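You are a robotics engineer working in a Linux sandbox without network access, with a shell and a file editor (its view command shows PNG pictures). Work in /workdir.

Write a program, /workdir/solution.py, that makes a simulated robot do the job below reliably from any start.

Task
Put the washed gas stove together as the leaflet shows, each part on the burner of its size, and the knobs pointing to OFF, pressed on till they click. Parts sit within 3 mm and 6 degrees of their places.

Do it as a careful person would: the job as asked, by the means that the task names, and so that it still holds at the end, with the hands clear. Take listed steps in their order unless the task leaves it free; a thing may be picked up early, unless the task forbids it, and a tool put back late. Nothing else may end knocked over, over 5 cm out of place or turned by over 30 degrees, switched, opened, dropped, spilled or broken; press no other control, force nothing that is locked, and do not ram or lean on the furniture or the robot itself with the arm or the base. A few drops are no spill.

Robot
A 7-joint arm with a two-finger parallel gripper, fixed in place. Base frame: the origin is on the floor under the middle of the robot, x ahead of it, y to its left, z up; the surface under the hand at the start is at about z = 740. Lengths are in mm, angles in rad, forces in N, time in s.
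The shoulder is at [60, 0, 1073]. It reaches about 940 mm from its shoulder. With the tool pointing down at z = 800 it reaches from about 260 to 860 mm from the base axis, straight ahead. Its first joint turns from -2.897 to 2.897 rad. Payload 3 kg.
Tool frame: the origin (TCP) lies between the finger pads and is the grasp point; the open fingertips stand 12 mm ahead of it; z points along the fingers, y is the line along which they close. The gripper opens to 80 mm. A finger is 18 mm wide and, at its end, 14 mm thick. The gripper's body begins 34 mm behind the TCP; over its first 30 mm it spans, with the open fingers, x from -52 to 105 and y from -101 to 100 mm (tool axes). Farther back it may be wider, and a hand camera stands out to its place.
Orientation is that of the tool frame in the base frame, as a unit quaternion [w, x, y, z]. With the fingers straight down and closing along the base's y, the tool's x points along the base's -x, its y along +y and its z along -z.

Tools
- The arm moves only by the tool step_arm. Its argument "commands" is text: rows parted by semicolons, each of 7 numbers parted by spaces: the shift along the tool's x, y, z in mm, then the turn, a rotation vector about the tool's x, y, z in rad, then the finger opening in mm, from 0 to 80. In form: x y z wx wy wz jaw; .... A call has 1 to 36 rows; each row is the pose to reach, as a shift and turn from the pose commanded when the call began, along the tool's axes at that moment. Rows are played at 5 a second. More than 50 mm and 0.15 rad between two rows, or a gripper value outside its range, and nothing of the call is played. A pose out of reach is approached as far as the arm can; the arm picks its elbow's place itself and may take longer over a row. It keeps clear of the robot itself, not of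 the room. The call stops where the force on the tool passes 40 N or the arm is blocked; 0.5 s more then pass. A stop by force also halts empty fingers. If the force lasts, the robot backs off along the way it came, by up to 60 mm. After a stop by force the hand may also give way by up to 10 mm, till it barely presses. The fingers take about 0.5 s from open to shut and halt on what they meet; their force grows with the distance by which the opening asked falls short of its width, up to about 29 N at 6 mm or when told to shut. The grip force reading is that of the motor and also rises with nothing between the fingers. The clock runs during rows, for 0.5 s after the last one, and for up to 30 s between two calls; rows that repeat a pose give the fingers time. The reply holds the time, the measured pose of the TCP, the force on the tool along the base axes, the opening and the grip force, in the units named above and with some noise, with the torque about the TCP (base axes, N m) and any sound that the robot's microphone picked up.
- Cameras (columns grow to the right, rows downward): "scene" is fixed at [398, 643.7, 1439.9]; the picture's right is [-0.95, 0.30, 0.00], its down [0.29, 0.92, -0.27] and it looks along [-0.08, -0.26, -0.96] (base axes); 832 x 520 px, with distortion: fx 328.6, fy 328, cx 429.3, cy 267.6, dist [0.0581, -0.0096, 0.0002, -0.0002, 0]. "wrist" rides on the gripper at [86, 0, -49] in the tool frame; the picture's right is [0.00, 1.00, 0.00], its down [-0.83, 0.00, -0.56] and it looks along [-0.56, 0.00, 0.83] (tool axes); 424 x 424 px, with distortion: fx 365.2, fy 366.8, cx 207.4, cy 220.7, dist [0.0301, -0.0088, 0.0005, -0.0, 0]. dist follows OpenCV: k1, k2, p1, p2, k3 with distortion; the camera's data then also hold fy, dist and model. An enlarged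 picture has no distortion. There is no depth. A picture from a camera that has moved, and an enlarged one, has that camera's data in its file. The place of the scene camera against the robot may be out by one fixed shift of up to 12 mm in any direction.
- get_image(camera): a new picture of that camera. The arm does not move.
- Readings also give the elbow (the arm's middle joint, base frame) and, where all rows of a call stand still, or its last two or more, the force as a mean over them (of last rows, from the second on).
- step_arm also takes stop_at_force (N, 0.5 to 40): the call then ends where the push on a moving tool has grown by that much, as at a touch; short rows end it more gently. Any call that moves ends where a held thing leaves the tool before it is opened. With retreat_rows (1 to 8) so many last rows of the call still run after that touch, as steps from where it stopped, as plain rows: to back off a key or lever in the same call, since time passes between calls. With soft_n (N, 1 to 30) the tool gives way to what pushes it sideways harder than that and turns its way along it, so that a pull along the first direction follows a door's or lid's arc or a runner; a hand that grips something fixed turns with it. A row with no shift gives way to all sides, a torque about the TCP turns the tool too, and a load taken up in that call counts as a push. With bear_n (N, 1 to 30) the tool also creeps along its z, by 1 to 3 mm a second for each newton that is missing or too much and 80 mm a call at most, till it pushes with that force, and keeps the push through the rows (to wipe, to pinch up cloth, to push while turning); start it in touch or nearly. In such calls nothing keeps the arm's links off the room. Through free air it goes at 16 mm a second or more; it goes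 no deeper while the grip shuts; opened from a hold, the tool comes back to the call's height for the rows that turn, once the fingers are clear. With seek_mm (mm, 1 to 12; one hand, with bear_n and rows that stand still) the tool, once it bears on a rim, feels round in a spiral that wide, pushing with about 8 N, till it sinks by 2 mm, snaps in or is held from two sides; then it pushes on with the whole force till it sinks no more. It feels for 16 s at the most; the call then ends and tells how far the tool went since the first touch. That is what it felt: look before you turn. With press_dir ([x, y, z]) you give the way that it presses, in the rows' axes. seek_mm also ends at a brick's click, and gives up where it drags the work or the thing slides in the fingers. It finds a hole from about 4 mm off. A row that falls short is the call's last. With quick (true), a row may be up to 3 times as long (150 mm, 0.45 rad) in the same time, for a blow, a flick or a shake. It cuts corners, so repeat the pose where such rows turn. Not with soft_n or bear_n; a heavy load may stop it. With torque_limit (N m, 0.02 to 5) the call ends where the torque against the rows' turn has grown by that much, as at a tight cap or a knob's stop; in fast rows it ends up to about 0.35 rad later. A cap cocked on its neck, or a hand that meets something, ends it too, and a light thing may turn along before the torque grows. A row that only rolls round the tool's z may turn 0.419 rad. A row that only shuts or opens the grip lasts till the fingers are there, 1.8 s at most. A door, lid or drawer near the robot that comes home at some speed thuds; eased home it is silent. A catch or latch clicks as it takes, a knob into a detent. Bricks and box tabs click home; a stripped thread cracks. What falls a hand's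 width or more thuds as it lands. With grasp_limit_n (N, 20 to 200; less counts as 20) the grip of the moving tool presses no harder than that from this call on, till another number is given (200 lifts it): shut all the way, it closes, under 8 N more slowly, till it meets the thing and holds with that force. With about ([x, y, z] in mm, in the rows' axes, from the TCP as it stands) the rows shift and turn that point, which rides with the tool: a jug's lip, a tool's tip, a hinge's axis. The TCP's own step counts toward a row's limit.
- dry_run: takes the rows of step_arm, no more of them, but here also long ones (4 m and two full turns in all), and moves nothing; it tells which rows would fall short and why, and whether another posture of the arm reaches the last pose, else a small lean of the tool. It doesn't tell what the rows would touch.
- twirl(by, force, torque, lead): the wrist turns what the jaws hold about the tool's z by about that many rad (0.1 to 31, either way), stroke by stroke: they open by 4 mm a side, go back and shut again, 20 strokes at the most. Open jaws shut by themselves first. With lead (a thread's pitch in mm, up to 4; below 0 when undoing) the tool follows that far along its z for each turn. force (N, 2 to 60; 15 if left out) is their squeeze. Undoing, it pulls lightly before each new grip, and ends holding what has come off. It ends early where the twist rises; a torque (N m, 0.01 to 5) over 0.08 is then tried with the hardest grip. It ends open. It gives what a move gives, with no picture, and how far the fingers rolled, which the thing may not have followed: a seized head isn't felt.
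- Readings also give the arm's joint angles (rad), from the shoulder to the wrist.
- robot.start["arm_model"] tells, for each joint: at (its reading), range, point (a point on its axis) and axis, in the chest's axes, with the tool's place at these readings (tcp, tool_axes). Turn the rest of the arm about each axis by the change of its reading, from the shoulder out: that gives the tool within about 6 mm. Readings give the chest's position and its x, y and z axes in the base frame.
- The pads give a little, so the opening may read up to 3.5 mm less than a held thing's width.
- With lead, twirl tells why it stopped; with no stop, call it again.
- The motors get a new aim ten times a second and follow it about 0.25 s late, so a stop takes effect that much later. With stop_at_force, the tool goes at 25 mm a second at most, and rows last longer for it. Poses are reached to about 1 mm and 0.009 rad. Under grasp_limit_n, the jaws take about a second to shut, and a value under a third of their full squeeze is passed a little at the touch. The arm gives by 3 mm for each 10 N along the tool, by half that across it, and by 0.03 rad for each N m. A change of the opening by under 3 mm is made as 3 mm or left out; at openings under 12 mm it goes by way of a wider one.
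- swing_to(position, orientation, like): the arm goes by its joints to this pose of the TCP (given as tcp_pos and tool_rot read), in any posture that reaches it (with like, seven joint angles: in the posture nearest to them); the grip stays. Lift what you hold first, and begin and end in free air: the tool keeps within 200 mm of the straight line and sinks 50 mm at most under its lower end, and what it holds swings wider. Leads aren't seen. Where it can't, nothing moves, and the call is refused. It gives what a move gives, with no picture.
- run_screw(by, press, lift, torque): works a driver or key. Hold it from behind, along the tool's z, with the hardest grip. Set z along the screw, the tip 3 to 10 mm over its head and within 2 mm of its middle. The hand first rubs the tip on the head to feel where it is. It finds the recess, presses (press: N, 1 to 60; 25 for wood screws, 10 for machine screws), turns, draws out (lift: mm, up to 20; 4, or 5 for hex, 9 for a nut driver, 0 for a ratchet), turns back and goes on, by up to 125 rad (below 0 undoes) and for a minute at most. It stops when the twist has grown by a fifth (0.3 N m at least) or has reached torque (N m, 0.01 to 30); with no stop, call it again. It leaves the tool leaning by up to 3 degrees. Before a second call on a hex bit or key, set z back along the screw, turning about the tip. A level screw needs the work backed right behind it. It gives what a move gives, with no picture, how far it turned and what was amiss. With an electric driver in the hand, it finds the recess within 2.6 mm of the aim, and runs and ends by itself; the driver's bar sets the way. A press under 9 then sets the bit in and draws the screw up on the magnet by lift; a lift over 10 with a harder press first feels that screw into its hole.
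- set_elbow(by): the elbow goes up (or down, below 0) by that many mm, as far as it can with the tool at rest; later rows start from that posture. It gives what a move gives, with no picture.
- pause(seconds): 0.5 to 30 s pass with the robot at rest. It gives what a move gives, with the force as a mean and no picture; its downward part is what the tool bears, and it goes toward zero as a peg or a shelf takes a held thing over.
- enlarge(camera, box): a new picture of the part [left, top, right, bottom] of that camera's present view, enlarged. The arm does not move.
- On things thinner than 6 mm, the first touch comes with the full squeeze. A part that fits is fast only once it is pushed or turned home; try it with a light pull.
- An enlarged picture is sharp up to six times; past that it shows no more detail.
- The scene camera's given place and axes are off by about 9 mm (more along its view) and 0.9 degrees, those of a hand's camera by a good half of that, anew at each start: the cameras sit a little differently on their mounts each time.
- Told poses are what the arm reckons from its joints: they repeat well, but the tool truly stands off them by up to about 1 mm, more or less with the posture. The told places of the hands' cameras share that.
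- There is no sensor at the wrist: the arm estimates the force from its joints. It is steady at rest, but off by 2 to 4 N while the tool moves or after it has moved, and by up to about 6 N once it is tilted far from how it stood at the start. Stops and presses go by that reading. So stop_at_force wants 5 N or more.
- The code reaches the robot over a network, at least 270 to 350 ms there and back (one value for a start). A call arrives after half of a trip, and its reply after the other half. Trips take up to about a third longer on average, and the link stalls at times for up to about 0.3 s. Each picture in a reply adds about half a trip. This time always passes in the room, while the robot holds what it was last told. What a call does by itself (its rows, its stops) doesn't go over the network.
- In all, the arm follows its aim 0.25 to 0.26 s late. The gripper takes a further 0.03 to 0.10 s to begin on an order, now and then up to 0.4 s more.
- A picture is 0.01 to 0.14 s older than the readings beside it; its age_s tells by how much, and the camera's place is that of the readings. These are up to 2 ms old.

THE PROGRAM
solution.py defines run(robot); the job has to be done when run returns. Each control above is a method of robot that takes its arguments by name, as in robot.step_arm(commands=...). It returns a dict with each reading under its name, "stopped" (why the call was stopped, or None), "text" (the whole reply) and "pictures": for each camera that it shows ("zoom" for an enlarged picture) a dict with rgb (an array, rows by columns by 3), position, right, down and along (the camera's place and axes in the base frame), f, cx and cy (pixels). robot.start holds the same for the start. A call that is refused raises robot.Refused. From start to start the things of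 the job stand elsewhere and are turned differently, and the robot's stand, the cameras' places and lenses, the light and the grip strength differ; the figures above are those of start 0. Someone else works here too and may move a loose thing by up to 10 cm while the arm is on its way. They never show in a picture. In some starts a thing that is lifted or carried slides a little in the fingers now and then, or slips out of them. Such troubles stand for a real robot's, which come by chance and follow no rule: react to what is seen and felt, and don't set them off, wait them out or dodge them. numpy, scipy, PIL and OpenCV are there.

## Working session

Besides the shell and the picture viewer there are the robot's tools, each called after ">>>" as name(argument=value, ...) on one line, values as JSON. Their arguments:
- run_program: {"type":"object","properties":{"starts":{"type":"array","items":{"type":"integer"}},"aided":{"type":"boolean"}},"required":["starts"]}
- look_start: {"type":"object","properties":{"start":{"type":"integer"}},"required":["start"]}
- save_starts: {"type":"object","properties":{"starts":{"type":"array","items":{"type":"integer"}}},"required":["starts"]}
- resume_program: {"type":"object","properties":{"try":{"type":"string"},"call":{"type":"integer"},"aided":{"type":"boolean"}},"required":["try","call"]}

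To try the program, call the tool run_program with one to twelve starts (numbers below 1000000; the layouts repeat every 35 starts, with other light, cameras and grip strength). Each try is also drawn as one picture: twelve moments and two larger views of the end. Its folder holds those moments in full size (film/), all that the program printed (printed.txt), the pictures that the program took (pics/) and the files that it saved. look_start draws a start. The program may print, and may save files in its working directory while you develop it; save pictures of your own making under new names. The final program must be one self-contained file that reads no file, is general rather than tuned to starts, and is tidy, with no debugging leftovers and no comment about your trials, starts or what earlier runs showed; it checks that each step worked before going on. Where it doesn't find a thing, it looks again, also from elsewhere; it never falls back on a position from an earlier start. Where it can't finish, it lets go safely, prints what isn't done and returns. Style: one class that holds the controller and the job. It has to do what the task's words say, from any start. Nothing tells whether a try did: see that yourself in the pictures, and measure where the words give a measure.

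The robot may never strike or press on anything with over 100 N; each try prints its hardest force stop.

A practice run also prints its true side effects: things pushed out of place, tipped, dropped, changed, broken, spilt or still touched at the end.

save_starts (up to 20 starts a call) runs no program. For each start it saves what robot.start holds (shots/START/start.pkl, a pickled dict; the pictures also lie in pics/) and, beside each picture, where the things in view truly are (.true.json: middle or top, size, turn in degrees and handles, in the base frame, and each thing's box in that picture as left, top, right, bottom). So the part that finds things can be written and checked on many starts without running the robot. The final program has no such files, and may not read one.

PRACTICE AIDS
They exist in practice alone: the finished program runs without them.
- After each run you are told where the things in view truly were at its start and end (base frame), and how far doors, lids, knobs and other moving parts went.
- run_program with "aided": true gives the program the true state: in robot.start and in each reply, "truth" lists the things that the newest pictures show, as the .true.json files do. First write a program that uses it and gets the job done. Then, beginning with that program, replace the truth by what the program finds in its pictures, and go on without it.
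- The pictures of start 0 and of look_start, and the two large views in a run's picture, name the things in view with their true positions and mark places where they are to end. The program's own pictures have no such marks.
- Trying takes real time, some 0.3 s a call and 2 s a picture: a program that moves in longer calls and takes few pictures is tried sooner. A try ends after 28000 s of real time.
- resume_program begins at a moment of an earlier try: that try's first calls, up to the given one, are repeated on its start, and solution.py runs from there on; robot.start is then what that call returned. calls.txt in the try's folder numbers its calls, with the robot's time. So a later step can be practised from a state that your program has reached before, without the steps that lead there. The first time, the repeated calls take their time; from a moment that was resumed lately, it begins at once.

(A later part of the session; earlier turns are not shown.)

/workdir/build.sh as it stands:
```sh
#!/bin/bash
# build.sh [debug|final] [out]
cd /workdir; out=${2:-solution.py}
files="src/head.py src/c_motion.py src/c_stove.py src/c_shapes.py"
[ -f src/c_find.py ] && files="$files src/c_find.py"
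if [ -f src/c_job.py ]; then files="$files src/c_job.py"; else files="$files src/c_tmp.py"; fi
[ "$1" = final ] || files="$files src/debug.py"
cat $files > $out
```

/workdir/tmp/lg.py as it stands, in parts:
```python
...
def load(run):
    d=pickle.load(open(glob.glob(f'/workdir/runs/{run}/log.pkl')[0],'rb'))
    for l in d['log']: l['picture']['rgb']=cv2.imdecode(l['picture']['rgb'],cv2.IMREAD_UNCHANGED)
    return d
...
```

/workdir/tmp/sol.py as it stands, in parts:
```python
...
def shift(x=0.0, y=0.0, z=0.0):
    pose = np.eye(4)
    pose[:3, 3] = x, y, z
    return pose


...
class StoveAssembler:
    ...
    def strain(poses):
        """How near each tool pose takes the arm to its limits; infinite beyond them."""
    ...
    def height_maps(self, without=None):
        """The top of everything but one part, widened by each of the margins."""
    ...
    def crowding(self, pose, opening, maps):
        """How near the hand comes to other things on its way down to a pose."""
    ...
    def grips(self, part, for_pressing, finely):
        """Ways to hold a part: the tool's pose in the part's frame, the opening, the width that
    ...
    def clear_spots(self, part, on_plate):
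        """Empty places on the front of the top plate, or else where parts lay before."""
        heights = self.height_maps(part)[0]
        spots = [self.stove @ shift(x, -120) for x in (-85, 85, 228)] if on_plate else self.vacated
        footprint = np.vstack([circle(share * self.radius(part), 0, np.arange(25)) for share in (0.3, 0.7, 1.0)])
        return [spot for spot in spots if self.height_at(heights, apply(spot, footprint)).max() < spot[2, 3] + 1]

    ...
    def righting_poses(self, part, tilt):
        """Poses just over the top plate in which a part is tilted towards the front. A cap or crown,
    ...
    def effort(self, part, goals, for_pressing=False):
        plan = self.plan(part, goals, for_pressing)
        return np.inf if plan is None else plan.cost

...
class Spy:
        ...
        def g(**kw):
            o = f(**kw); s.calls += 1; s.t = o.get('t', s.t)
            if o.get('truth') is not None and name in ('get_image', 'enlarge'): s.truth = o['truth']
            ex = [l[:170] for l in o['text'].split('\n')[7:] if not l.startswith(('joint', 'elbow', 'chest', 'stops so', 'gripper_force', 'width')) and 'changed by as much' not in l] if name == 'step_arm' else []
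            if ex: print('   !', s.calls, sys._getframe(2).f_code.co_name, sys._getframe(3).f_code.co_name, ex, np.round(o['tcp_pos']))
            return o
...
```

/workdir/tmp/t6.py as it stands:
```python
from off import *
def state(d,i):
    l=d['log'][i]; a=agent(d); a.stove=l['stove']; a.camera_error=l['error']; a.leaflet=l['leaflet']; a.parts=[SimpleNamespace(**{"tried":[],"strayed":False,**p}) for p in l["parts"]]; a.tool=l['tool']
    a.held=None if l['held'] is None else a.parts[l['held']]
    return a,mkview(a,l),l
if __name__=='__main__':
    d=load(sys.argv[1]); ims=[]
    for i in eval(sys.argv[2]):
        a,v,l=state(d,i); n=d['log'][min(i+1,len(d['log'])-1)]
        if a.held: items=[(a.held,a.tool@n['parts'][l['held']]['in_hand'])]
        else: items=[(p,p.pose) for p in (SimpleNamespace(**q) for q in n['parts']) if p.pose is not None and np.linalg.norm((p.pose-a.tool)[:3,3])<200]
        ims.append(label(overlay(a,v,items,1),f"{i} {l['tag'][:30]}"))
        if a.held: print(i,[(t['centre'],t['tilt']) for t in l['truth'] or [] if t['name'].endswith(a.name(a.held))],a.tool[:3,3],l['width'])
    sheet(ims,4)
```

```bash
cd /workdir/tmp; export OMP_NUM_THREADS=1; ../build.sh debug tmp/sol.py; cat > t60.py <<'E'
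from t6 import *
import time
for run in ('032_start52','032_start53'):
    d=load(run); a,v,l=state(d,len(d['log'])-1)
    a.vacated=[]
    knob=[p for p in a.parts if p.kind=='knob' and not p.burner][0]
    if knob.pose is None:
        for i in range(len(d['log'])-1,0,-1):
            a,v,l=state(d,i); knob=[p for p in a.parts if p.kind=='knob' and not p.burner][0]
            if knob.pose is not None: break
    L=np.linalg.inv(a.stove)@knob.pose
    print(run,'pos',L[:3,3].round(),'axis',L[:3,2].round(2),'ptr',L[:3,1].round(2), 'stove', a.stove[:3,3])
    print('spots',[(np.linalg.inv(a.stove)@s)[:3,3].round() for s in a.clear_spots(knob,True)])
    maps=a.height_maps(knob)
    for fine in (False,True):
        G=a.grips(knob,False,fine)
        c=[(max(a.crowding(p,g.opening,maps) for p in (knob.pose@g.pose,knob.pose@g.pose@shift(z=-70))),round(g.cost,1),float(a.strain(np.array([knob.pose@g.pose]))[0])) for g in G]
        print(len(G),sorted(c)[:5])
    for tilt in (0,25,50,90,100,110,180):
        print(tilt,a.effort(knob,a.righting_poses(knob,tilt)))
E
python3 t60.py
```

```text
032_start52 pos [ 98. -80.  17.] axis [ 1.   -0.01  0.  ] ptr [-0.   -0.07  1.  ] stove [435.52 336.89 806.5 ]
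spots [array([ -85., -120.,    0.]), array([  85., -120.,    0.]), array([ 228., -120.,    0.])]
44 [(inf, 0.0, 0.9369156846286919), (inf, 0.0, 0.9369156846286919), (inf, 0.2, 0.0709292501410969), (inf, 0.2, 0.0709292501410969), (inf, 0.2, 1.0503228811659318)]
180 [(inf, 0.0, 0.6435318062168914), (inf, 0.0, 0.6435318062168914), (inf, 0.0, 0.9369156846286919), (inf, 0.0, 0.9369156846286919), (inf, 0.0, 1.1251938419077474)]
0 inf
25 inf
50 inf
90 inf
100 inf
110 inf
180 inf
032_start53 pos [ 96. -78.  17.] axis [ 1.   -0.04  0.01] ptr [ 0.01 -0.08 -1.  ] stove [554.54 311.2  806.5 ]
spots [array([ -85., -120.,    0.]), array([  85., -120.,    0.]), array([ 228., -120.,    0.])]
44 [(inf, 0.0, 0.015662376742915294), (inf, 0.0, 0.015662376742915294), (inf, 0.2, 0.0), (inf, 0.2, 0.0), (inf, 0.2, 0.22531914164705624)]
180 [(inf, 0.0, 0.0), (inf, 0.0, 0.0), (inf, 0.0, 0.015662376742915294), (inf, 0.0, 0.015662376742915294), (inf, 0.0, 0.07957063524022366)]
0 inf
25 inf
50 inf
90 inf
100 inf
110 inf
180 inf
```

```bash
cd /workdir; ./build.sh final; awk 'length>120' solution.py | wc -l; wc -l solution.py; python3 -m pyflakes solution.py 2>&1 | head; python3 - <<'E'
import ast,re
src=open('/workdir/solution.py').read(); t=ast.parse(src)
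names=[n.name for n in ast.walk(t) if isinstance(n,ast.FunctionDef)]
consts=[x.id for n in t.body if isinstance(n,ast.Assign) for tt in n.targets for x in ast.walk(tt) if isinstance(x,ast.Name)]
imports=[a.asname or a.name for n in t.body if isinstance(n,(ast.Import,ast.ImportFrom)) for a in n.names]
attrs=set(re.findall(r'self\.(\w+) =',src))
for n in names+consts+imports+list(attrs):
    if len(re.findall(r'\b'+n+r'\b',src))<2: print('unused',n)
for f in ast.walk(t):
    if isinstance(f,ast.FunctionDef):
        st={x.id for x in ast.walk(f) if isinstance(x,ast.Name) and isinstance(x.ctx,ast.Store)}|{a.arg for a in f.args.args}
        ld={x.id for x in ast.walk(f) if isinstance(x,ast.Name) and isinstance(x.ctx,ast.Load)}
        u=st-ld-{'_','self'}
        if u: print(f.name,'unused locals',u)
print(re.findall(r'open\(|truth|pickle|print\(',src))
E
```

```text
0
1417 solution.py
python3.13: No module named pyflakes
unused __init__
['print(', 'print(']
```

>>> run_program(starts=[110,111,112,113,114,115,116,117,118,119])

```text
start 110: the program ran to its end; ended at 869 s after 320 calls; force stops 0; side effects: none; picture: runs/033_start110/film.png
truly, at the start (base frame, mm): gas stove middle [417.0, 318.0, 782.0], turned -45.0 degrees; large drip dish middle [832.0, -32.0, 754.0], turned 43.0 degrees; large burner crown middle [230.0, 696.0, 758.0], turned -47.0 degrees; large burner cap middle [732.0, 46.0, 755.0], turned -45.0 degrees; pan support middle [-16.0, 642.0, 775.0], turned -47.0 degrees; small drip dish middle [730.0, -129.0, 754.0], turned -45.0 degrees; small burner crown middle [34.0, 524.0, 758.0], turned -47.0 degrees; small burner cap middle [721.0, 156.0, 755.0], turned -45.0 degrees; pan support middle [159.0, 581.0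, 775.0], turned -32.0 degrees; medium drip dish middle [612.0, -18.0, 754.0], turned -45.0 degrees; medium burner crown middle [54.0, 441.0, 755.0], turned -68.0 degrees; medium burner cap middle [658.0, 106.0, 755.0], turned -45.0 degrees; pan support middle [190.0, 829.0, 775.0], turned -134.0 degrees; stove knob middle [276.0, 647.0, 761.0], turned -153.0 degrees; stove knob middle [853.0, 139.0, 761.0], turned -5.0 degrees; stove knob middle [759.0, 197.0, 761.0], turned 45.0 degrees
truly, at the end (base frame, mm): gas stove middle [417.0, 318.0, 782.0], turned -45.0 degrees; large drip dish middle [316.0, 457.0, 812.0], turned 51.0 degrees; large burner crown middle [316.0, 457.0, 826.0], turned -122.0 degrees; large burner cap middle [315.0, 457.0, 837.0], turned -75.0 degrees; pan support middle [436.0, 336.0, 833.0], turned 45.0 degrees; small drip dish middle [435.0, 337.0, 812.0], turned -135.0 degrees; small burner crown middle [436.0, 336.0, 826.0], turned -17.0 degrees; small burner cap middle [436.0, 337.0, 837.0], turned -90.0 degrees; pan support middle [556.0, 216.0, 833.0], turned -135.0 degrees; medium drip dish middle [556.0, 217.0, 812.0], turned -67.0 degrees; medium burner crown middle [556.0, 216.0, 826.0], turned -115.0 degrees; medium burner cap middle [556.0, 216.0, 837.0], turned -90.0 degrees; pan support middle [316.0, 456.0, 833.0], turned -45.0 degrees; stove knob middle [223.0, 365.0, 823.0], turned -45.0 degrees; stove knob middle [344.0, 245.0, 823.0], turned -45.0 degrees; stove knob middle [464.0, 125.0, 823.0], turned -45.0 degrees
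The stove is put together.

start 111: the program ran to its end; ended at 889 s after 333 calls; force stops 0; side effects: none; picture: runs/033_start111/film.png
truly, at the start (base frame, mm): gas stove middle [452.0, 283.0, 782.0], turned -45.0 degrees; large drip dish middle [875.0, -54.0, 754.0], turned -45.0 degrees; large burner crown middle [258.0, 654.0, 758.0], turned -45.0 degrees; large burner cap middle [767.0, 11.0, 755.0], turned -45.0 degrees; pan support middle [14.0, 594.0, 775.0], turned -45.0 degrees; small drip dish middle [765.0, -164.0, 754.0], turned -45.0 degrees; small burner crown middle [67.0, 477.0, 758.0], turned -45.0 degrees; small burner cap middle [757.0, 120.0, 755.0], turned -45.0 degrees; pan support middle [191.0, 537.0, 775.0], turned -30.0 degrees; medium drip dish middle [610.0, -76.0, 754.0], turned -157.0 degrees; medium burner crown middle [129.0, 419.0, 758.0], turned -45.0 degrees; medium burner cap middle [693.0, 71.0, 755.0], turned -45.0 degrees; pan support middle [134.0, 714.0, 775.0], turned -15.0 degrees; stove knob middle [344.0, 606.0, 761.0], turned -136.0 degrees; stove knob middle [934.0, 53.0, 761.0], turned 100.0 degrees; stove knob middle [817.0, 221.0, 758.0], turned 56.0 degrees
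truly, at the end (base frame, mm): gas stove middle [453.0, 283.0, 782.0], turned -45.0 degrees; large drip dish middle [352.0, 422.0, 812.0], turned -129.0 degrees; large burner crown middle [351.0, 422.0, 826.0], turned -90.0 degrees; large burner cap middle [351.0, 422.0, 837.0], turned 15.0 degrees; pan support middle [471.0, 301.0, 833.0], turned -135.0 degrees; small drip dish middle [472.0, 301.0, 812.0], turned -135.0 degrees; small burner crown middle [471.0, 301.0, 826.0], turned -135.0 degrees; small burner cap middle [471.0, 301.0, 837.0], turned -90.0 degrees; pan support middle [591.0, 181.0, 833.0], turned -135.0 degrees; medium drip dish middle [592.0, 182.0, 812.0], turned -177.0 degrees; medium burner crown middle [592.0, 181.0, 826.0], turned -120.0 degrees; medium burner cap middle [592.0, 181.0, 837.0], turned -90.0 degrees; pan support middle [351.0, 422.0, 833.0], turned 45.0 degrees; stove knob middle [259.0, 330.0, 823.0], turned -44.0 degrees; stove knob middle [379.0, 209.0, 823.0], turned -45.0 degrees; stove knob middle [499.0, 89.0, 823.0], turned -45.0 degrees
The stove is put together.

start 112: the program ran to its end; ended at 937 s after 342 calls; force stops 0; side effects: none; picture: runs/033_start112/film.png
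truly, at the start (base frame, mm): gas stove middle [470.0, -70.0, 782.0], turned -90.0 degrees; large drip dish middle [530.0, -607.0, 754.0], turned -90.0 degrees; large burner crown middle [595.0, 330.0, 758.0], turned -90.0 degrees; large burner cap middle [500.0, -485.0, 755.0], turned -90.0 degrees; pan support middle [380.0, 460.0, 775.0], turned -90.0 degrees; small drip dish middle [348.0, -612.0, 754.0], turned -124.0 degrees; small burner crown middle [335.0, 340.0, 758.0], turned -90.0 degrees; small burner cap middle [570.0, -400.0, 755.0], turned -90.0 degrees; pan support middle [465.0, 295.0, 775.0], turned -75.0 degrees; medium drip dish middle [370.0, -445.0, 754.0], turned -90.0 degrees; medium burner crown middle [337.0, 255.0, 758.0], turned -90.0 degrees; medium burner cap middle [490.0, -390.0, 755.0], turned -90.0 degrees; pan support middle [550.0, 460.0, 775.0], turned -60.0 degrees; stove knob middle [615.0, 234.0, 761.0], turned 161.0 degrees; stove knob middle [678.0, -503.0, 759.0], turned 142.0 degrees; stove knob middle [653.0, -370.0, 761.0], turned 32.0 degrees
truly, at the end (base frame, mm): gas stove middle [470.0, -70.0, 782.0], turned -90.0 degrees; large drip dish middle [497.0, 100.0, 812.0], turned 38.0 degrees; large burner crown middle [497.0, 100.0, 826.0], turned -90.0 degrees; large burner cap middle [496.0, 100.0, 837.0], turned 180.0 degrees; pan support middle [496.0, -69.0, 833.0], turned -180.0 degrees; small drip dish middle [496.0, -70.0, 812.0], turned 138.0 degrees; small burner crown middle [496.0, -70.0, 826.0], turned -121.0 degrees; small burner cap middle [496.0, -70.0, 837.0], turned -75.0 degrees; pan support middle [497.0, -241.0, 833.0], turned -180.0 degrees; medium drip dish middle [497.0, -240.0, 812.0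], turned -87.0 degrees; medium burner crown middle [496.0, -241.0, 826.0], turned 180.0 degrees; medium burner cap middle [496.0, -240.0, 837.0], turned -75.0 degrees; pan support middle [496.0, 100.0, 833.0], turned 0.0 degrees; stove knob middle [366.0, -70.0, 823.0], turned -90.0 degrees; stove knob middle [366.0, -240.0, 823.0], turned -90.0 degrees; stove knob middle [366.0, 100.0, 823.0], turned -90.0 degrees
The stove is put together.

start 113: the program ran to its end; ended at 1157 s after 448 calls; force stops 0; side effects: none; picture: runs/033_start113/film.png
truly, at the start (base frame, mm): gas stove middle [411.0, 305.0, 782.0], turned -45.0 degrees; large drip dish middle [839.0, -19.0, 754.0], turned -45.0 degrees; large burner crown middle [223.0, 689.0, 758.0], turned -45.0 degrees; large burner cap middle [732.0, 46.0, 755.0], turned -45.0 degrees; pan support middle [-21.0, 629.0, 775.0], turned -45.0 degrees; small drip dish middle [730.0, -129.0, 754.0], turned -45.0 degrees; small burner crown middle [32.0, 513.0, 758.0], turned -45.0 degrees; small burner cap middle [708.0, 162.0, 755.0], turned 122.0 degrees; pan support middle [155.0, 573.0, 775.0], turned -30.0 degrees; medium drip dish middle [600.0, -6.0, 754.0], turned -150.0 degrees; medium burner crown middle [93.0, 454.0, 758.0], turned -45.0 degrees; medium burner cap middle [658.0, 106.0, 755.0], turned -45.0 degrees; pan support middle [99.0, 750.0, 775.0], turned -15.0 degrees; stove knob middle [279.0, 626.0, 761.0], turned -45.0 degrees; stove knob middle [841.0, 197.0, 758.0], turned 49.0 degrees; stove knob middle [773.0, 137.0, 761.0], turned 169.0 degrees
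truly, at the end (base frame, mm): gas stove middle [411.0, 305.0, 782.0], turned -45.0 degrees; large drip dish middle [308.0, 444.0, 812.0], turned 55.0 degrees; large burner crown middle [309.0, 443.0, 826.0], turned 1.0 degrees; large burner cap middle [308.0, 444.0, 837.0], turned -74.0 degrees; pan support middle [429.0, 323.0, 833.0], turned -134.0 degrees; small drip dish middle [430.0, 324.0, 812.0], turned -120.0 degrees; small burner crown middle [430.0, 324.0, 826.0], turned -122.0 degrees; small burner cap middle [430.0, 323.0, 837.0], turned 77.0 degrees; pan support middle [550.0, 205.0, 833.0], turned -134.0 degrees; medium drip dish middle [550.0, 205.0, 812.0], turned -127.0 degrees; medium burner crown middle [551.0, 204.0, 826.0], turned -15.0 degrees; medium burner cap middle [551.0, 203.0, 837.0], turned -60.0 degrees; pan support middle [309.0, 442.0, 833.0], turned 46.0 degrees; stove knob middle [217.0, 351.0, 823.0], turned -45.0 degrees; stove knob middle [338.0, 231.0, 823.0], turned -45.0 degrees; stove knob middle [459.0, 112.0, 823.0], turned -45.0 degrees
The stove is put together.

start 114: the program ran to its end; ended at 863 s after 315 calls; force stops 0; side effects: none; picture: runs/033_start114/film.png
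truly, at the start (base frame, mm): gas stove middle [488.0, 78.0, 782.0], turned -90.0 degrees; large drip dish middle [530.0, -457.0, 754.0], turned -90.0 degrees; large burner crown middle [597.0, 475.0, 758.0], turned -92.0 degrees; large burner cap middle [488.0, -340.0, 755.0], turned 77.0 degrees; pan support middle [387.0, 613.0, 775.0], turned -92.0 degrees; small drip dish middle [375.0, -457.0, 754.0], turned -90.0 degrees; small burner crown middle [318.0, 478.0, 758.0], turned -108.0 degrees; small burner cap middle [570.0, -250.0, 755.0], turned -90.0 degrees; pan support middle [465.0, 444.0, 775.0], turned -77.0 degrees; medium drip dish middle [370.0, -295.0, 754.0], turned -90.0 degrees; medium burner crown middle [325.0, 409.0, 758.0], turned -93.0 degrees; medium burner cap middle [490.0, -240.0, 755.0], turned -90.0 degrees; pan support middle [556.0, 606.0, 775.0], turned -62.0 degrees; stove knob middle [588.0, 390.0, 761.0], turned -92.0 degrees; stove knob middle [666.0, -220.0, 761.0], turned 164.0 degrees; stove knob middle [659.0, -405.0, 761.0], turned 168.0 degrees
truly, at the end (base frame, mm): gas stove middle [488.0, 78.0, 782.0], turned -90.0 degrees; large drip dish middle [516.0, 248.0, 812.0], turned 8.0 degrees; large burner crown middle [515.0, 248.0, 826.0], turned -63.0 degrees; large burner cap middle [515.0, 248.0, 837.0], turned 170.0 degrees; pan support middle [513.0, -92.0, 833.0], turned 0.0 degrees; small drip dish middle [514.0, 77.0, 812.0], turned 23.0 degrees; small burner crown middle [514.0, 77.0, 826.0], turned 161.0 degrees; small burner cap middle [515.0, 77.0, 837.0], turned -90.0 degrees; pan support middle [515.0, 247.0, 833.0], turned -90.0 degrees; medium drip dish middle [513.0, -92.0, 812.0], turned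 -115.0 degrees; medium burner crown middle [512.0, -93.0, 826.0], turned 161.0 degrees; medium burner cap middle [513.0, -93.0, 837.0], turned -75.0 degrees; pan support middle [514.0, 77.0, 833.0], turned 0.0 degrees; stove knob middle [385.0, 249.0, 823.0], turned -90.0 degrees; stove knob middle [383.0, -91.0, 823.0], turned -91.0 degrees; stove knob middle [384.0, 79.0, 823.0], turned -90.0 degrees
The stove is put together.

start 115: the program ran to its end; ended at 900 s after 331 calls; force stops 0; side effects: none; picture: runs/033_start115/film.png
truly, at the start (base frame, mm): gas stove middle [401.0, 370.0, 782.0], turned -45.0 degrees; large drip dish middle [839.0, 52.0, 754.0], turned -45.0 degrees; large burner crown middle [223.0, 760.0, 758.0], turned -45.0 degrees; large burner cap middle [732.0, 117.0, 755.0], turned -45.0 degrees; pan support middle [-21.0, 700.0, 775.0], turned -45.0 degrees; small drip dish middle [730.0, -58.0, 754.0], turned -45.0 degrees; small burner crown middle [3.0, 549.0, 754.0], turned -99.0 degrees; small burner cap middle [742.0, 209.0, 755.0], turned 54.0 degrees; pan support middle [156.0, 643.0, 775.0], turned -30.0 degrees; medium drip dish middle [612.0, 53.0, 754.0], turned -45.0 degrees; medium burner crown middle [93.0, 525.0, 758.0], turned -45.0 degrees; medium burner cap middle [658.0, 177.0, 755.0], turned -45.0 degrees; pan support middle [99.0, 820.0, 775.0], turned -15.0 degrees; stove knob middle [279.0, 697.0, 761.0], turned -45.0 degrees; stove knob middle [874.0, 206.0, 761.0], turned 13.0 degrees; stove knob middle [753.0, 352.0, 753.0], turned 68.0 degrees
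truly, at the end (base frame, mm): gas stove middle [401.0, 370.0, 782.0], turned -45.0 degrees; large drip dish middle [300.0, 510.0, 812.0], turned -42.0 degrees; large burner crown middle [300.0, 509.0, 826.0], turned -105.0 degrees; large burner cap middle [299.0, 510.0, 837.0], turned -76.0 degrees; pan support middle [300.0, 510.0, 833.0], turned -136.0 degrees; small drip dish middle [419.0, 389.0, 812.0], turned -112.0 degrees; small burner crown middle [420.0, 389.0, 826.0], turned -149.0 degrees; small burner cap middle [420.0, 388.0, 837.0], turned 9.0 degrees; pan support middle [539.0, 268.0, 833.0], turned -135.0 degrees; medium drip dish middle [539.0, 268.0, 812.0], turned -27.0 degrees; medium burner crown middle [540.0, 268.0, 826.0], turned -90.0 degrees; medium burner cap middle [539.0, 268.0, 837.0], turned -45.0 degrees; pan support middle [420.0, 389.0, 833.0], turned 45.0 degrees; stove knob middle [327.0, 297.0, 823.0], turned -45.0 degrees; stove knob middle [446.0, 176.0, 823.0], turned -46.0 degrees; stove knob middle [208.0, 419.0, 823.0], turned -45.0 degrees
The stove is put together.

start 116: the program ran to its end; ended at 1057 s after 388 calls; force stops 0; side effects: none; picture: runs/033_start116/film.png
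truly, at the start (base frame, mm): gas stove middle [417.0, 318.0, 782.0], turned -45.0 degrees; large drip dish middle [864.0, 2.0, 754.0], turned -31.0 degrees; large burner crown middle [223.0, 689.0, 758.0], turned -45.0 degrees; large burner cap middle [732.0, 46.0, 755.0], turned -45.0 degrees; pan support middle [-21.0, 629.0, 775.0], turned -45.0 degrees; small drip dish middle [692.0, -142.0, 754.0], turned 140.0 degrees; small burner crown middle [32.0, 513.0, 758.0], turned -45.0 degrees; small burner cap middle [721.0, 156.0, 755.0], turned -45.0 degrees; pan support middle [155.0, 573.0, 775.0], turned -30.0 degrees; medium drip dish middle [612.0, -18.0, 754.0], turned -45.0 degrees; medium burner crown middle [93.0, 454.0, 758.0], turned -45.0 degrees; medium burner cap middle [658.0, 106.0, 755.0], turned -45.0 degrees; pan support middle [99.0, 750.0, 775.0], turned -15.0 degrees; stove knob middle [289.0, 639.0, 761.0], turned 177.0 degrees; stove knob middle [904.0, 126.0, 759.0], turned 120.0 degrees; stove knob middle [839.0, 191.0, 759.0], turned -20.0 degrees
truly, at the end (base frame, mm): gas stove middle [417.0, 318.0, 782.0], turned -45.0 degrees; large drip dish middle [316.0, 457.0, 812.0], turned -159.0 degrees; large burner crown middle [315.0, 456.0, 826.0], turned -94.0 degrees; large burner cap middle [316.0, 456.0, 837.0], turned 15.0 degrees; pan support middle [436.0, 337.0, 833.0], turned -135.0 degrees; small drip dish middle [436.0, 338.0, 812.0], turned 60.0 degrees; small burner crown middle [436.0, 336.0, 826.0], turned -106.0 degrees; small burner cap middle [435.0, 337.0, 837.0], turned -69.0 degrees; pan support middle [556.0, 216.0, 833.0], turned -135.0 degrees; medium drip dish middle [556.0, 216.0, 812.0], turned -68.0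 degrees; medium burner crown middle [556.0, 216.0, 826.0], turned -120.0 degrees; medium burner cap middle [555.0, 216.0, 837.0], turned -45.0 degrees; pan support middle [315.0, 456.0, 833.0], turned 45.0 degrees; stove knob middle [344.0, 245.0, 823.0], turned -45.0 degrees; stove knob middle [223.0, 365.0, 823.0], turned -45.0 degrees; stove knob middle [464.0, 125.0, 823.0], turned -45.0 degrees
The stove is put together.

start 117: the program ran to its end; ended at 842 s after 326 calls; force stops 0; side effects: none; picture: runs/033_start117/film.png
truly, at the start (base frame, mm): gas stove middle [417.0, 389.0, 782.0], turned -45.0 degrees; large drip dish middle [839.0, 52.0, 754.0], turned -45.0 degrees; large burner crown middle [223.0, 760.0, 758.0], turned -45.0 degrees; large burner cap middle [732.0, 117.0, 755.0], turned -45.0 degrees; pan support middle [-21.0, 700.0, 775.0], turned -45.0 degrees; small drip dish middle [730.0, -58.0, 754.0], turned -45.0 degrees; small burner crown middle [19.0, 555.0, 758.0], turned -165.0 degrees; small burner cap middle [721.0, 226.0, 755.0], turned -45.0 degrees; pan support middle [155.0, 643.0, 775.0], turned -30.0 degrees; medium drip dish middle [612.0, 53.0, 754.0], turned -45.0 degrees; medium burner crown middle [93.0, 525.0, 758.0], turned -45.0 degrees; medium burner cap middle [658.0, 177.0, 755.0], turned -45.0 degrees; pan support middle [99.0, 820.0, 775.0], turned -15.0 degrees; stove knob middle [314.0, 714.0, 761.0], turned -86.0 degrees; stove knob middle [880.0, 144.0, 761.0], turned -141.0 degrees; stove knob middle [824.0, 192.0, 761.0], turned -162.0 degrees
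truly, at the end (base frame, mm): gas stove middle [417.0, 389.0, 782.0], turned -45.0 degrees; large drip dish middle [317.0, 528.0, 812.0], turned -42.0 degrees; large burner crown middle [316.0, 528.0, 826.0], turned -75.0 degrees; large burner cap middle [316.0, 527.0, 837.0], turned -75.0 degrees; pan support middle [316.0, 528.0, 833.0], turned -135.0 degrees; small drip dish middle [436.0, 408.0, 812.0], turned -135.0 degrees; small burner crown middle [436.0, 408.0, 826.0], turned 165.0 degrees; small burner cap middle [435.0, 408.0, 837.0], turned -90.0 degrees; pan support middle [556.0, 287.0, 833.0], turned -135.0 degrees; medium drip dish middle [556.0, 288.0, 812.0], turned -57.0 degrees; medium burner crown middle [556.0, 287.0, 826.0], turned -150.0 degrees; medium burner cap middle [556.0, 287.0, 837.0], turned -75.0 degrees; pan support middle [436.0, 407.0, 833.0], turned 45.0 degrees; stove knob middle [223.0, 436.0, 823.0], turned -45.0 degrees; stove knob middle [464.0, 195.0, 823.0], turned -45.0 degrees; stove knob middle [344.0, 315.0, 823.0], turned -45.0 degrees
The stove is put together.

start 118: the program ran to its end; ended at 932 s after 359 calls; force stops 0; side effects: none; picture: runs/033_start118/film.png
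truly, at the start (base frame, mm): gas stove middle [470.0, -170.0, 782.0], turned -90.0 degrees; large drip dish middle [530.0, -707.0, 754.0], turned -90.0 degrees; large burner crown middle [595.0, 230.0, 758.0], turned -90.0 degrees; large burner cap middle [500.0, -585.0, 755.0], turned -90.0 degrees; pan support middle [380.0, 360.0, 775.0], turned -90.0 degrees; small drip dish middle [375.0, -707.0, 754.0], turned -90.0 degrees; small burner crown middle [313.0, 239.0, 758.0], turned -15.0 degrees; small burner cap middle [570.0, -473.0, 755.0], turned 2.0 degrees; pan support middle [465.0, 195.0, 775.0], turned -75.0 degrees; medium drip dish middle [345.0, -540.0, 754.0], turned -92.0 degrees; medium burner crown middle [337.0, 155.0, 758.0], turned -90.0 degrees; medium burner cap middle [476.0, -477.0, 755.0], turned -170.0 degrees; pan support middle [550.0, 360.0, 775.0], turned -60.0 degrees; stove knob middle [590.0, 145.0, 761.0], turned -90.0 degrees; stove knob middle [678.0, -593.0, 759.0], turned -106.0 degrees; stove knob middle [600.0, -547.0, 761.0], turned -69.0 degrees
truly, at the end (base frame, mm): gas stove middle [470.0, -170.0, 782.0], turned -90.0 degrees; large drip dish middle [496.0, 1.0, 812.0], turned 126.0 degrees; large burner crown middle [496.0, 0.0, 826.0], turned -75.0 degrees; large burner cap middle [496.0, 0.0, 837.0], turned -180.0 degrees; pan support middle [498.0, -170.0, 833.0], turned -180.0 degrees; small drip dish middle [496.0, -169.0, 812.0], turned -171.0 degrees; small burner crown middle [496.0, -170.0, 826.0], turned -105.0 degrees; small burner cap middle [496.0, -171.0, 837.0], turned 3.0 degrees; pan support middle [497.0, -340.0, 833.0], turned 180.0 degrees; medium drip dish middle [497.0, -340.0, 812.0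], turned -129.0 degrees; medium burner crown middle [496.0, -340.0, 826.0], turned 180.0 degrees; medium burner cap middle [497.0, -340.0, 837.0], turned 145.0 degrees; pan support middle [496.0, -1.0, 833.0], turned -90.0 degrees; stove knob middle [366.0, 0.0, 823.0], turned -89.0 degrees; stove knob middle [366.0, -340.0, 823.0], turned -90.0 degrees; stove knob middle [366.0, -170.0, 823.0], turned -90.0 degrees
The stove is put together.

start 119: the program ran to its end; ended at 878 s after 335 calls; force stops 1, the hardest at 40 N; side effects: none; picture: runs/033_start119/film.png
truly, at the start (base frame, mm): gas stove middle [470.0, 80.0, 782.0], turned -90.0 degrees; large drip dish middle [530.0, -457.0, 754.0], turned -90.0 degrees; large burner crown middle [595.0, 480.0, 758.0], turned -90.0 degrees; large burner cap middle [500.0, -335.0, 755.0], turned -90.0 degrees; pan support middle [380.0, 610.0, 775.0], turned -90.0 degrees; small drip dish middle [375.0, -457.0, 754.0], turned -90.0 degrees; small burner crown middle [315.0, 493.0, 758.0], turned -39.0 degrees; small burner cap middle [570.0, -250.0, 755.0], turned -90.0 degrees; pan support middle [465.0, 445.0, 775.0], turned -75.0 degrees; medium drip dish middle [369.0, -311.0, 754.0], turned -1.0 degrees; medium burner crown middle [337.0, 405.0, 758.0], turned -90.0 degrees; medium burner cap middle [490.0, -240.0, 755.0], turned -90.0 degrees; pan support middle [550.0, 610.0, 775.0], turned -60.0 degrees; stove knob middle [590.0, 395.0, 761.0], turned -90.0 degrees; stove knob middle [684.0, -372.0, 758.0], turned -16.0 degrees; stove knob middle [682.0, -268.0, 758.0], turned 144.0 degrees
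truly, at the end (base frame, mm): gas stove middle [470.0, 80.0, 782.0], turned -90.0 degrees; large drip dish middle [496.0, 251.0, 812.0], turned -117.0 degrees; large burner crown middle [495.0, 250.0, 826.0], turned -106.0 degrees; large burner cap middle [495.0, 250.0, 837.0], turned 0.0 degrees; pan support middle [497.0, 250.0, 833.0], turned 0.0 degrees; small drip dish middle [497.0, 81.0, 812.0], turned -164.0 degrees; small burner crown middle [496.0, 81.0, 826.0], turned -99.0 degrees; small burner cap middle [496.0, 81.0, 837.0], turned -90.0 degrees; pan support middle [496.0, 81.0, 833.0], turned -90.0 degrees; medium drip dish middle [497.0, -89.0, 812.0], turned -21.0 degrees; medium burner crown middle [496.0, -90.0, 826.0], turned -180.0 degrees; medium burner cap middle [497.0, -91.0, 837.0], turned -75.0 degrees; pan support middle [496.0, -89.0, 833.0], turned 1.0 degrees; stove knob middle [366.0, 250.0, 823.0], turned -90.0 degrees; stove knob middle [366.0, -90.0, 823.0], turned -90.0 degrees; stove knob middle [366.0, 80.0, 823.0], turned -90.0 degrees
The stove is put together.
```

```bash
cd /workdir; cp solution.py tmp/final_v2.py; head -c 600 runs/033_start119/calls.txt; echo; grep -n -i -E "stop|force|block" runs/033_start119/calls.txt | grep -v "stop_at_force" | cut -c1-250 | head; tail -32 runs/033_start119/calls.txt | cut -c1-220; ls runs/033_start119
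```

```text
1 2.7 s step_arm
2 3.0 s get_image
3 5.8 s step_arm
4 6.0 s get_image
5 8.8 s step_arm
6 9.2 s get_image
7 13.8 s step_arm
8 14.1 s get_image
9 16.9 s step_arm
10 17.2 s get_image
11 21.2 s step_arm
12 21.5 s get_image
13 25.4 s step_arm
14 25.6 s get_image
15 29.7 s step_arm
16 30.0 s get_image
17 32.6 s step_arm
18 32.9 s get_image
19 37.2 s step_arm
20 37.5 s get_image
21 39.6 s set_elbow
22 42.0 s step_arm
23 42.3 s get_image
24 48.0 s step_arm
25 48.3 s get_image
26 52.2 s step_arm
27 52.5 s get_image
28 56.0 s step_arm
29 56.3 s get_image
30 59.1 s step_arm
31 59.4 s get_image
32 62.1 s 
304 806.6 s step_arm
305 806.9 s get_image
306 809.5 s step_arm
307 809.8 s get_image
308 816.2 s step_arm
309 817.4 s step_arm
310 819.4 s step_arm
311 822.8 s step_arm
312 823.1 s get_image
313 829.3 s step_arm
314 829.6 s get_image
315 832.0 s step_arm
316 837.3 s step_arm
317 838.9 s step_arm
318 840.5 s step_arm
319 842.1 s step_arm
320 843.8 s step_arm
321 845.4 s step_arm
322 847.4 s step_arm
323 850.8 s step_arm
324 851.1 s get_image
325 854.9 s step_arm
326 855.2 s get_image
327 857.1 s set_elbow
328 859.4 s swing_to
329 864.6 s step_arm
330 864.9 s get_image
331 872.0 s step_arm
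332 872.3 s get_image
333 875.2 s step_arm
334 875.5 s get_image
335 877.7 s step_arm
calls.txt
film
film.png
pics
printed.txt
solution.py
```

View /workdir/runs/033_start119/film.png

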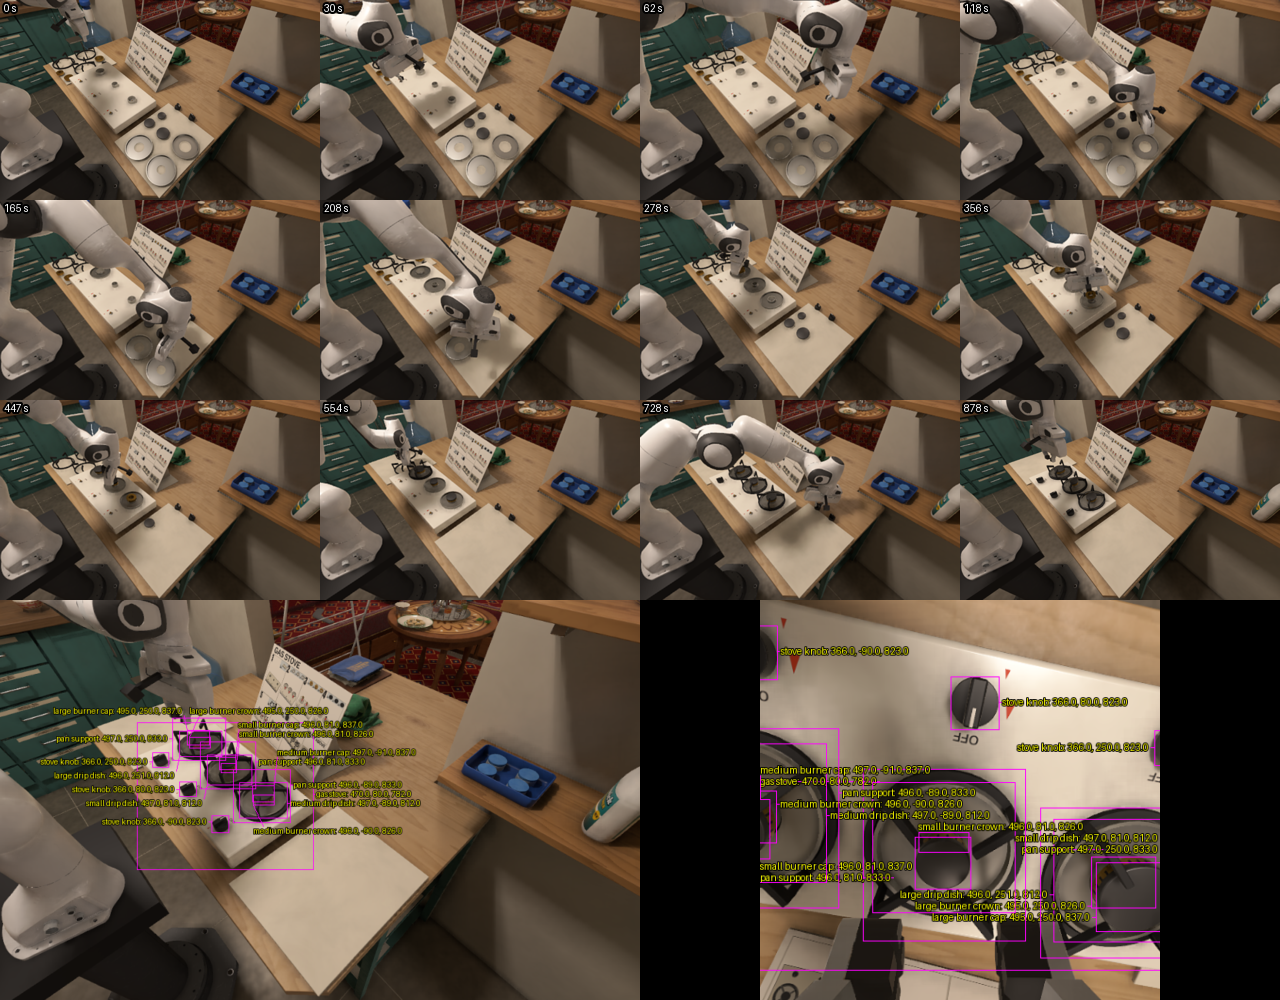

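```bash
cd /workdir; ./build.sh debug; python3 -c "import ast;ast.parse(open('solution.py').read())" && echo ok
```

```text
ok
```

>>> run_program(starts=[119], aided=true)

```text
start 119: the program ran to its end; ended at 877 s after 338 calls; force stops 0; side effects: none; picture: runs/034_start119/film.png
truly, at the start (base frame, mm): gas stove middle [470.0, 80.0, 782.0], turned -90.0 degrees; large drip dish middle [530.0, -457.0, 754.0], turned -90.0 degrees; large burner crown middle [595.0, 480.0, 758.0], turned -90.0 degrees; large burner cap middle [500.0, -335.0, 755.0], turned -90.0 degrees; pan support middle [380.0, 610.0, 775.0], turned -90.0 degrees; small drip dish middle [375.0, -457.0, 754.0], turned -90.0 degrees; small burner crown middle [315.0, 493.0, 758.0], turned -39.0 degrees; small burner cap middle [570.0, -250.0, 755.0], turned -90.0 degrees; pan support middle [465.0, 445.0, 775.0], turned -75.0 degrees; medium drip dish middle [369.0, -311.0, 754.0], turned -1.0 degrees; medium burner crown middle [337.0, 405.0, 758.0], turned -90.0 degrees; medium burner cap middle [490.0, -240.0, 755.0], turned -90.0 degrees; pan support middle [550.0, 610.0, 775.0], turned -60.0 degrees; stove knob middle [590.0, 395.0, 761.0], turned -90.0 degrees; stove knob middle [684.0, -372.0, 758.0], turned -16.0 degrees; stove knob middle [682.0, -268.0, 758.0], turned 144.0 degrees
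truly, at the end (base frame, mm): gas stove middle [470.0, 80.0, 782.0], turned -90.0 degrees; large drip dish middle [496.0, 251.0, 812.0], turned -72.0 degrees; large burner crown middle [496.0, 250.0, 826.0], turned -106.0 degrees; large burner cap middle [496.0, 251.0, 837.0], turned 0.0 degrees; pan support middle [497.0, 250.0, 833.0], turned 1.0 degrees; small drip dish middle [497.0, 81.0, 812.0], turned -166.0 degrees; small burner crown middle [496.0, 81.0, 826.0], turned -99.0 degrees; small burner cap middle [497.0, 80.0, 837.0], turned -90.0 degrees; pan support middle [496.0, 81.0, 833.0], turned -90.0 degrees; medium drip dish middle [497.0, -90.0, 812.0], turned -21.0 degrees; medium burner crown middle [496.0, -90.0, 826.0], turned 179.0 degrees; medium burner cap middle [497.0, -90.0, 837.0], turned -75.0 degrees; pan support middle [496.0, -89.0, 833.0], turned 0.0 degrees; stove knob middle [366.0, 250.0, 823.0], turned -90.0 degrees; stove knob middle [366.0, 80.0, 823.0], turned -90.0 degrees; stove knob middle [366.0, -90.0, 823.0], turned -90.0 degrees
 The stove is put together. aside x2, catch knob x1
calls 338 pics 111 sim 876.5 cpu 63
```

```bash
cd /workdir; cp tmp/final_v2.py solution.py; grep -n -E "^==|press|put err|!|aside" runs/034_start119/diag.txt | tail -32 | cut -c1-200; echo; paste <(awk '{print $1,$2,$4}' runs/033_start119/calls.txt | sed -n 228,304p) <(awk '{print $1,$2,$4}' runs/034_start119/calls.txt | sed -n 228,304p) | awk '{d=$2-p; e=$5-q; p=$2;q=$5; printf "%s %.1f %s | %.1f %s\n",$1,d,substr($3,1,4),e,substr($6,1,4)}' | column -c 200
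```

```text
51:    put err [0.5 0.2 3.1] entry [-0.7  0.2] F [1.2, -0.9, 0.8] w 43.2
55:== medium burner crown medium [-325. -159.  -58.] call 121
61:    put err [0.1 0.3 3. ] entry [-0.6  0.1] F [1.4, -1.7, -2.1] w 53.0
65:== large burner cap large [416.   4. -58.] call 136
71:    put err [0.2 0.3 2.5] entry [ 0.9 -0.6] F [0.6, 0.6, 3.4] w 64.9
75:== small burner cap small [331.  74. -58.] call 151
81:    put err [-0.3  0.   4.1] entry [-0.  -0.2] F [1.6, -0.7, -0.6] w 44.5
85:== medium burner cap medium [321.  -6. -59.] call 166
91:    put err [-0.1 -0.5  4.8] entry [-0.3 -0.5] F [1.1, -0.1, 0.2] w 54.7
95:== pan support large [-531. -116.  -58.] call 181
101:    put err [ 0.3 -0.5  3.1] entry [0.1 0.6] F [-0.3, -0.5, -4.2] w 6.8
105:== pan support small [-366.  -31.  -59.] call 197
112:    put err [0.1 0.3 3.2] entry [ 0.5 -0.5] F [0.7, -1.7, -4.1] w 6.8
116:== pan support medium [-531.   54.  -59.] call 215
122:    put err [-0.5  0.   3.7] entry [-0.1  0.4] F [0.4, -1.1, -2.2] w 6.8
126:== knob large [-315.   95.  -59.] call 231
127:-- aside [-315.   95.  -59.]
133:    put err [0.3 0.1 1.6] entry [ 0.3 -0.1] F [1.0, -0.1, -1.4] w 35.4
139:    put err [0.5 0.1 3.2] entry [-0.4 -0. ] F [1.4, -1.7, -0.8] w 11.1
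140:   ! 262 glide glide ['heard: snap'] [366. 250. 838.]
141:    press err [ 0.2 -0.3  6.2] F [-5.6, -5.8, 16.8] w 11.1
145:== knob small [453. 185. -62.] call 266
146:-- aside [453. 185. -62.]
152:    put err [-0.6 -0.8  3.8] entry [0.4 0. ] F [0.0, 0.9, 1.5] w 35.4
158:    put err [0.4 0.1 3.4] entry [0.4 0. ] F [0.4, -1.5, -1.6] w 11.1
159:   ! 295 glide glide ['heard: snap'] [367.  79. 837.]
160:    press err [0.5 0.1 3.4] F [-2.2, -2.4, 12.7] w 11.1
164:== knob medium [349. 183. -62.] call 299
171:    put err [ 0.  -0.7 13.4] entry [-0.2  0.5] F [-0.2, -1.7, -1.5] w 11.1
173:    put err [-0.1 -0.1  3.1] entry [-0.2  0.1] F [-0.6, -1.1, 0.2] w 11.1
174:   ! 321 glide glide ['heard: snap'] [366. -90. 837.]
175:    press err [-0.6  0.4  4.4] F [-7.3, 3.1, 17.4] w 11.1
bash: column: command not found
```

```bash
cd /workdir; python3 - <<'E'
import json,glob,re
for run in ('033_start119','034_start119'):
    L=[l.split() for l in open(f'runs/{run}/calls.txt')]
    p=0; out=[]
    for n,t,_,c in (l[:4] for l in L):
        t=float(t)
        if int(n)>=228: out.append(f"{n}:{t-p:.1f}{'' if c=='step_arm' else c[0]+c[4]}")
        p=t
    print(run,' '.join(out))
for f in sorted(glob.glob('runs/033_start119/pics/*_wrist.json'))[-30:]:
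    j=json.load(open(f)); print(f[-14:-11],[round(x) for x in j.get('position',j.get('pos'))],end='; ')
E
```

```text
033_start119 228:0.2gi 229:2.9 230:5.4 231:1.6 232:3.4 233:0.3gi 234:7.1 235:0.3gi 236:2.5 237:0.3gi 238:6.4 239:1.0 240:3.4 241:0.3gi 242:6.1 243:0.3gi 244:2.4 245:2.8 246:1.6 247:3.4 248:4.5 249:0.4gi 250:2.5 251:0.4gi 252:6.3 253:2.0 254:3.4 255:0.3gi 256:3.7 257:0.3gi 258:2.4 259:5.0 260:1.6 261:1.7 262:1.6 263:1.6 264:1.6 265:1.8 266:1.6 267:3.4 268:0.2gi 269:5.9 270:0.3gi 271:2.5 272:0.3gi 273:6.4 274:2.0 275:3.4 276:0.3gi 277:8.3 278:0.2gi 279:2.4 280:5.2 281:1.6 282:1.6 283:1.6 284:1.6 285:1.6 286:1.6 287:3.4 288:0.3gi 289:8.9 290:1.0 291:0.3gi 292:2.4 293:0.3gi 294:6.4 295:2.0 296:3.4 297:0.3gi 298:5.2 299:0.3gi 300:2.4 301:2.4 302:1.6 303:3.4 304:4.8 305:0.3gi 306:2.6 307:0.3gi 308:6.4 309:1.2 310:2.0 311:3.4 312:0.3gi 313:6.2 314:0.3gi 315:2.4 316:5.3 317:1.6 318:1.6 319:1.6 320:1.7 321:1.6 322:2.0 323:3.4 324:0.3gi 325:3.8 326:0.3gi 327:1.9se 328:2.3sg 329:5.2 330:0.3gi 331:7.1 332:0.3gi 333:2.9 334:0.3gi 335:2.2
034_start119 228:5.4 229:1.4 230:3.4 231:0.3gi 232:6.3 233:0.3gi 234:2.5 235:0.3gi 236:6.4 237:2.0 238:3.4 239:0.3gi 240:6.1 241:0.3gi 242:2.4 243:2.9 244:1.6 245:3.5 246:4.5 247:0.3gi 248:2.5 249:0.3gi 250:6.7 251:2.0 252:3.4 253:0.3gi 254:3.6 255:0.3gi 256:2.4 257:5.6 258:1.6 259:1.6 260:1.6 261:1.6 262:1.6 263:1.8 264:1.6 265:3.4 266:0.3gi 267:6.4 268:0.3gi 269:2.5 270:0.3gi 271:6.6 272:2.0 273:3.4 274:0.3gi 275:5.2 276:0.3gi 277:2.4 278:2.0 279:1.6 280:3.4 281:4.8 282:0.2gi 283:2.5 284:0.3gi 285:6.4 286:2.0 287:3.4 288:0.3gi 289:6.3 290:0.3gi 291:2.4 292:5.3 293:1.6 294:1.6 295:1.6 296:1.4 297:2.0 298:3.4 299:0.3gi 300:2.3se 301:6.8 302:0.3gi 303:2.5 304:0.3gi 305:6.4 306:2.0 307:3.4 308:0.3gi 309:8.3 310:1.0 311:0.3gi 312:2.4 313:2.8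 314:2.0 315:0.3gi 316:2.4 317:5.2 318:1.6 319:1.6 320:1.6 321:1.6 322:1.6 323:1.4 324:3.4 325:0.3gi 326:3.7 327:0.3gi 328:1.6se 329:2.2sg 330:4.2 331:0.3gi 332:3.4 333:0.3gi 334:7.1 335:0.3gi 336:2.9 337:0.3gi 338:2.1
264 [516, 484, 884]; 267 [588, -179, 934]; 273 [589, -181, 976]; 275 [588, 331, 896]; 277 [591, 325, 853]; 281 [591, 320, 865]; 283 [310, 127, 902]; 290 [339, 228, 963]; 292 [339, 231, 919]; 296 [338, 234, 929]; 298 [284, 252, 924]; 310 [291, 250, 965]; 312 [671, -351, 894]; 314 [655, -345, 851]; 319 [650, -342, 863]; 321 [456, 81, 907]; 331 [465, 80, 948]; 335 [598, -367, 886]; 337 [598, -365, 841]; 341 [600, -365, 852]; 343 [327, -233, 863]; 349 [435, -209, 954]; 351 [439, -206, 909]; 357 [440, -206, 920]; 359 [280, -90, 915]; 369 [280, -91, 957]; 371 [362, 196, 1098]; 376 [397, 181, 923]; 378 [350, -67, 1100]; 380 [348, 61, 1099]; 
```

```bash
cd /workdir; python3 - <<'E'
for run in ('033_start119','034_start119'):
    L=[l.split() for l in open(f'runs/{run}/calls.txt')]
    p=0; out=[]
    for n,t,_,c in (l[:4] for l in L):
        t=float(t)
        if 44<=int(n)<230 and c!='get_image': out.append(f"{n}:{t-p:.1f}{'' if c=='step_arm' else c[0]+c[4]}")
        p=t
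    print(run,' '.join(out))
E
cat > solution.py <<'E'
def run(robot):
    print(robot.start["text"][:700])
E
```

```text
033_start119 44:2.7 46:36.8 48:2.6 50:6.4 51:2.0 52:3.4 54:7.5 56:2.4 57:7.0 58:1.6 59:3.4 61:9.1 63:2.6 65:6.4 66:1.8 67:3.4 69:6.0 71:2.3 72:7.3 73:1.6 74:3.4 76:6.1 78:2.6 80:6.4 81:2.0 82:3.4 84:1.9se 85:4.0 87:2.3 88:7.0 89:1.6 90:3.4 92:6.6 93:1.6 95:2.5 97:6.4 98:2.0 99:3.4 101:4.2 103:2.4 104:4.2 105:1.8 106:3.4 108:6.6 110:2.5 112:6.5 113:2.0 114:3.4 116:6.7 118:2.4 119:4.6 120:1.6 121:3.4 123:8.5 125:2.6 127:6.4 128:2.0 129:3.4 131:7.0 133:2.4 134:4.5 135:1.6 136:3.4 138:12.3 140:2.4 142:6.5 143:2.0 144:3.4 146:6.9 148:2.4 149:4.3 150:1.6 151:3.4 153:9.1 155:2.5 157:6.4 158:2.0 159:3.4 161:5.3 163:2.4 164:3.5 165:1.6 166:3.4 168:4.7 170:2.5 172:6.4 173:2.0 174:3.4 176:3.9 178:2.3 179:4.1 180:1.6 181:3.4 183:5.9 184:1.6 186:2.8 188:6.3 189:2.0 190:3.5 192:6.7 194:2.8 195:5.6 196:1.6 197:3.4 199:1.8se 200:1.6 201:2.0sg 202:3.2 204:2.7 206:6.3 207:2.0 208:3.4 210:6.9 212:2.8 213:5.6 214:1.6 215:3.4 217:5.3 218:1.6 220:2.7 222:6.3 223:2.0 224:3.5 226:8.6 227:1.3 229:2.9
034_start119 44:2.8 46:36.1 48:2.6 50:6.4 51:2.0 52:3.4 54:7.8 56:2.4 57:6.9 58:1.6 59:3.4 61:9.1 63:2.5 65:6.3 66:2.0 67:3.4 69:5.9 71:2.3 72:7.0 73:1.7 74:3.3 76:5.4 78:2.5 80:6.4 81:2.0 82:3.4 84:1.8se 85:4.1 87:2.4 88:6.9 89:1.6 90:3.4 92:6.3 94:2.4 96:6.4 97:2.0 98:3.4 100:4.2 102:2.4 103:4.8 104:1.8 105:3.4 107:6.1 109:2.5 111:6.3 112:2.0 113:3.5 115:6.6 117:2.3 118:4.4 119:1.6 120:3.4 122:8.3 124:2.5 126:6.6 127:2.0 128:3.4 130:7.0 132:2.4 133:4.6 134:1.6 135:3.5 137:10.9 139:2.4 141:6.4 142:2.0 143:3.4 145:6.8 147:2.3 148:4.3 149:1.5 150:3.5 152:8.6 154:2.5 156:6.4 157:2.0 158:3.4 160:5.3 162:2.4 163:3.9 164:1.5 165:3.4 167:4.4 169:2.6 171:6.6 172:2.0 173:3.4 175:3.9 177:2.4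 178:3.8 179:1.5 180:3.5 182:5.9 183:1.6 185:2.6 187:6.4 188:2.4 189:3.4 191:6.5 193:2.8 194:5.6 195:1.6 196:3.4 198:1.7se 199:1.6 200:1.9sg 201:3.2 203:2.7 205:6.4 206:2.0 207:3.4 209:6.9 211:2.8 212:5.6 213:1.4 214:3.4 216:5.2 218:2.6 220:6.4 221:2.0 222:3.4 224:8.6 225:1.2 227:2.8 228:5.4 229:1.4
```

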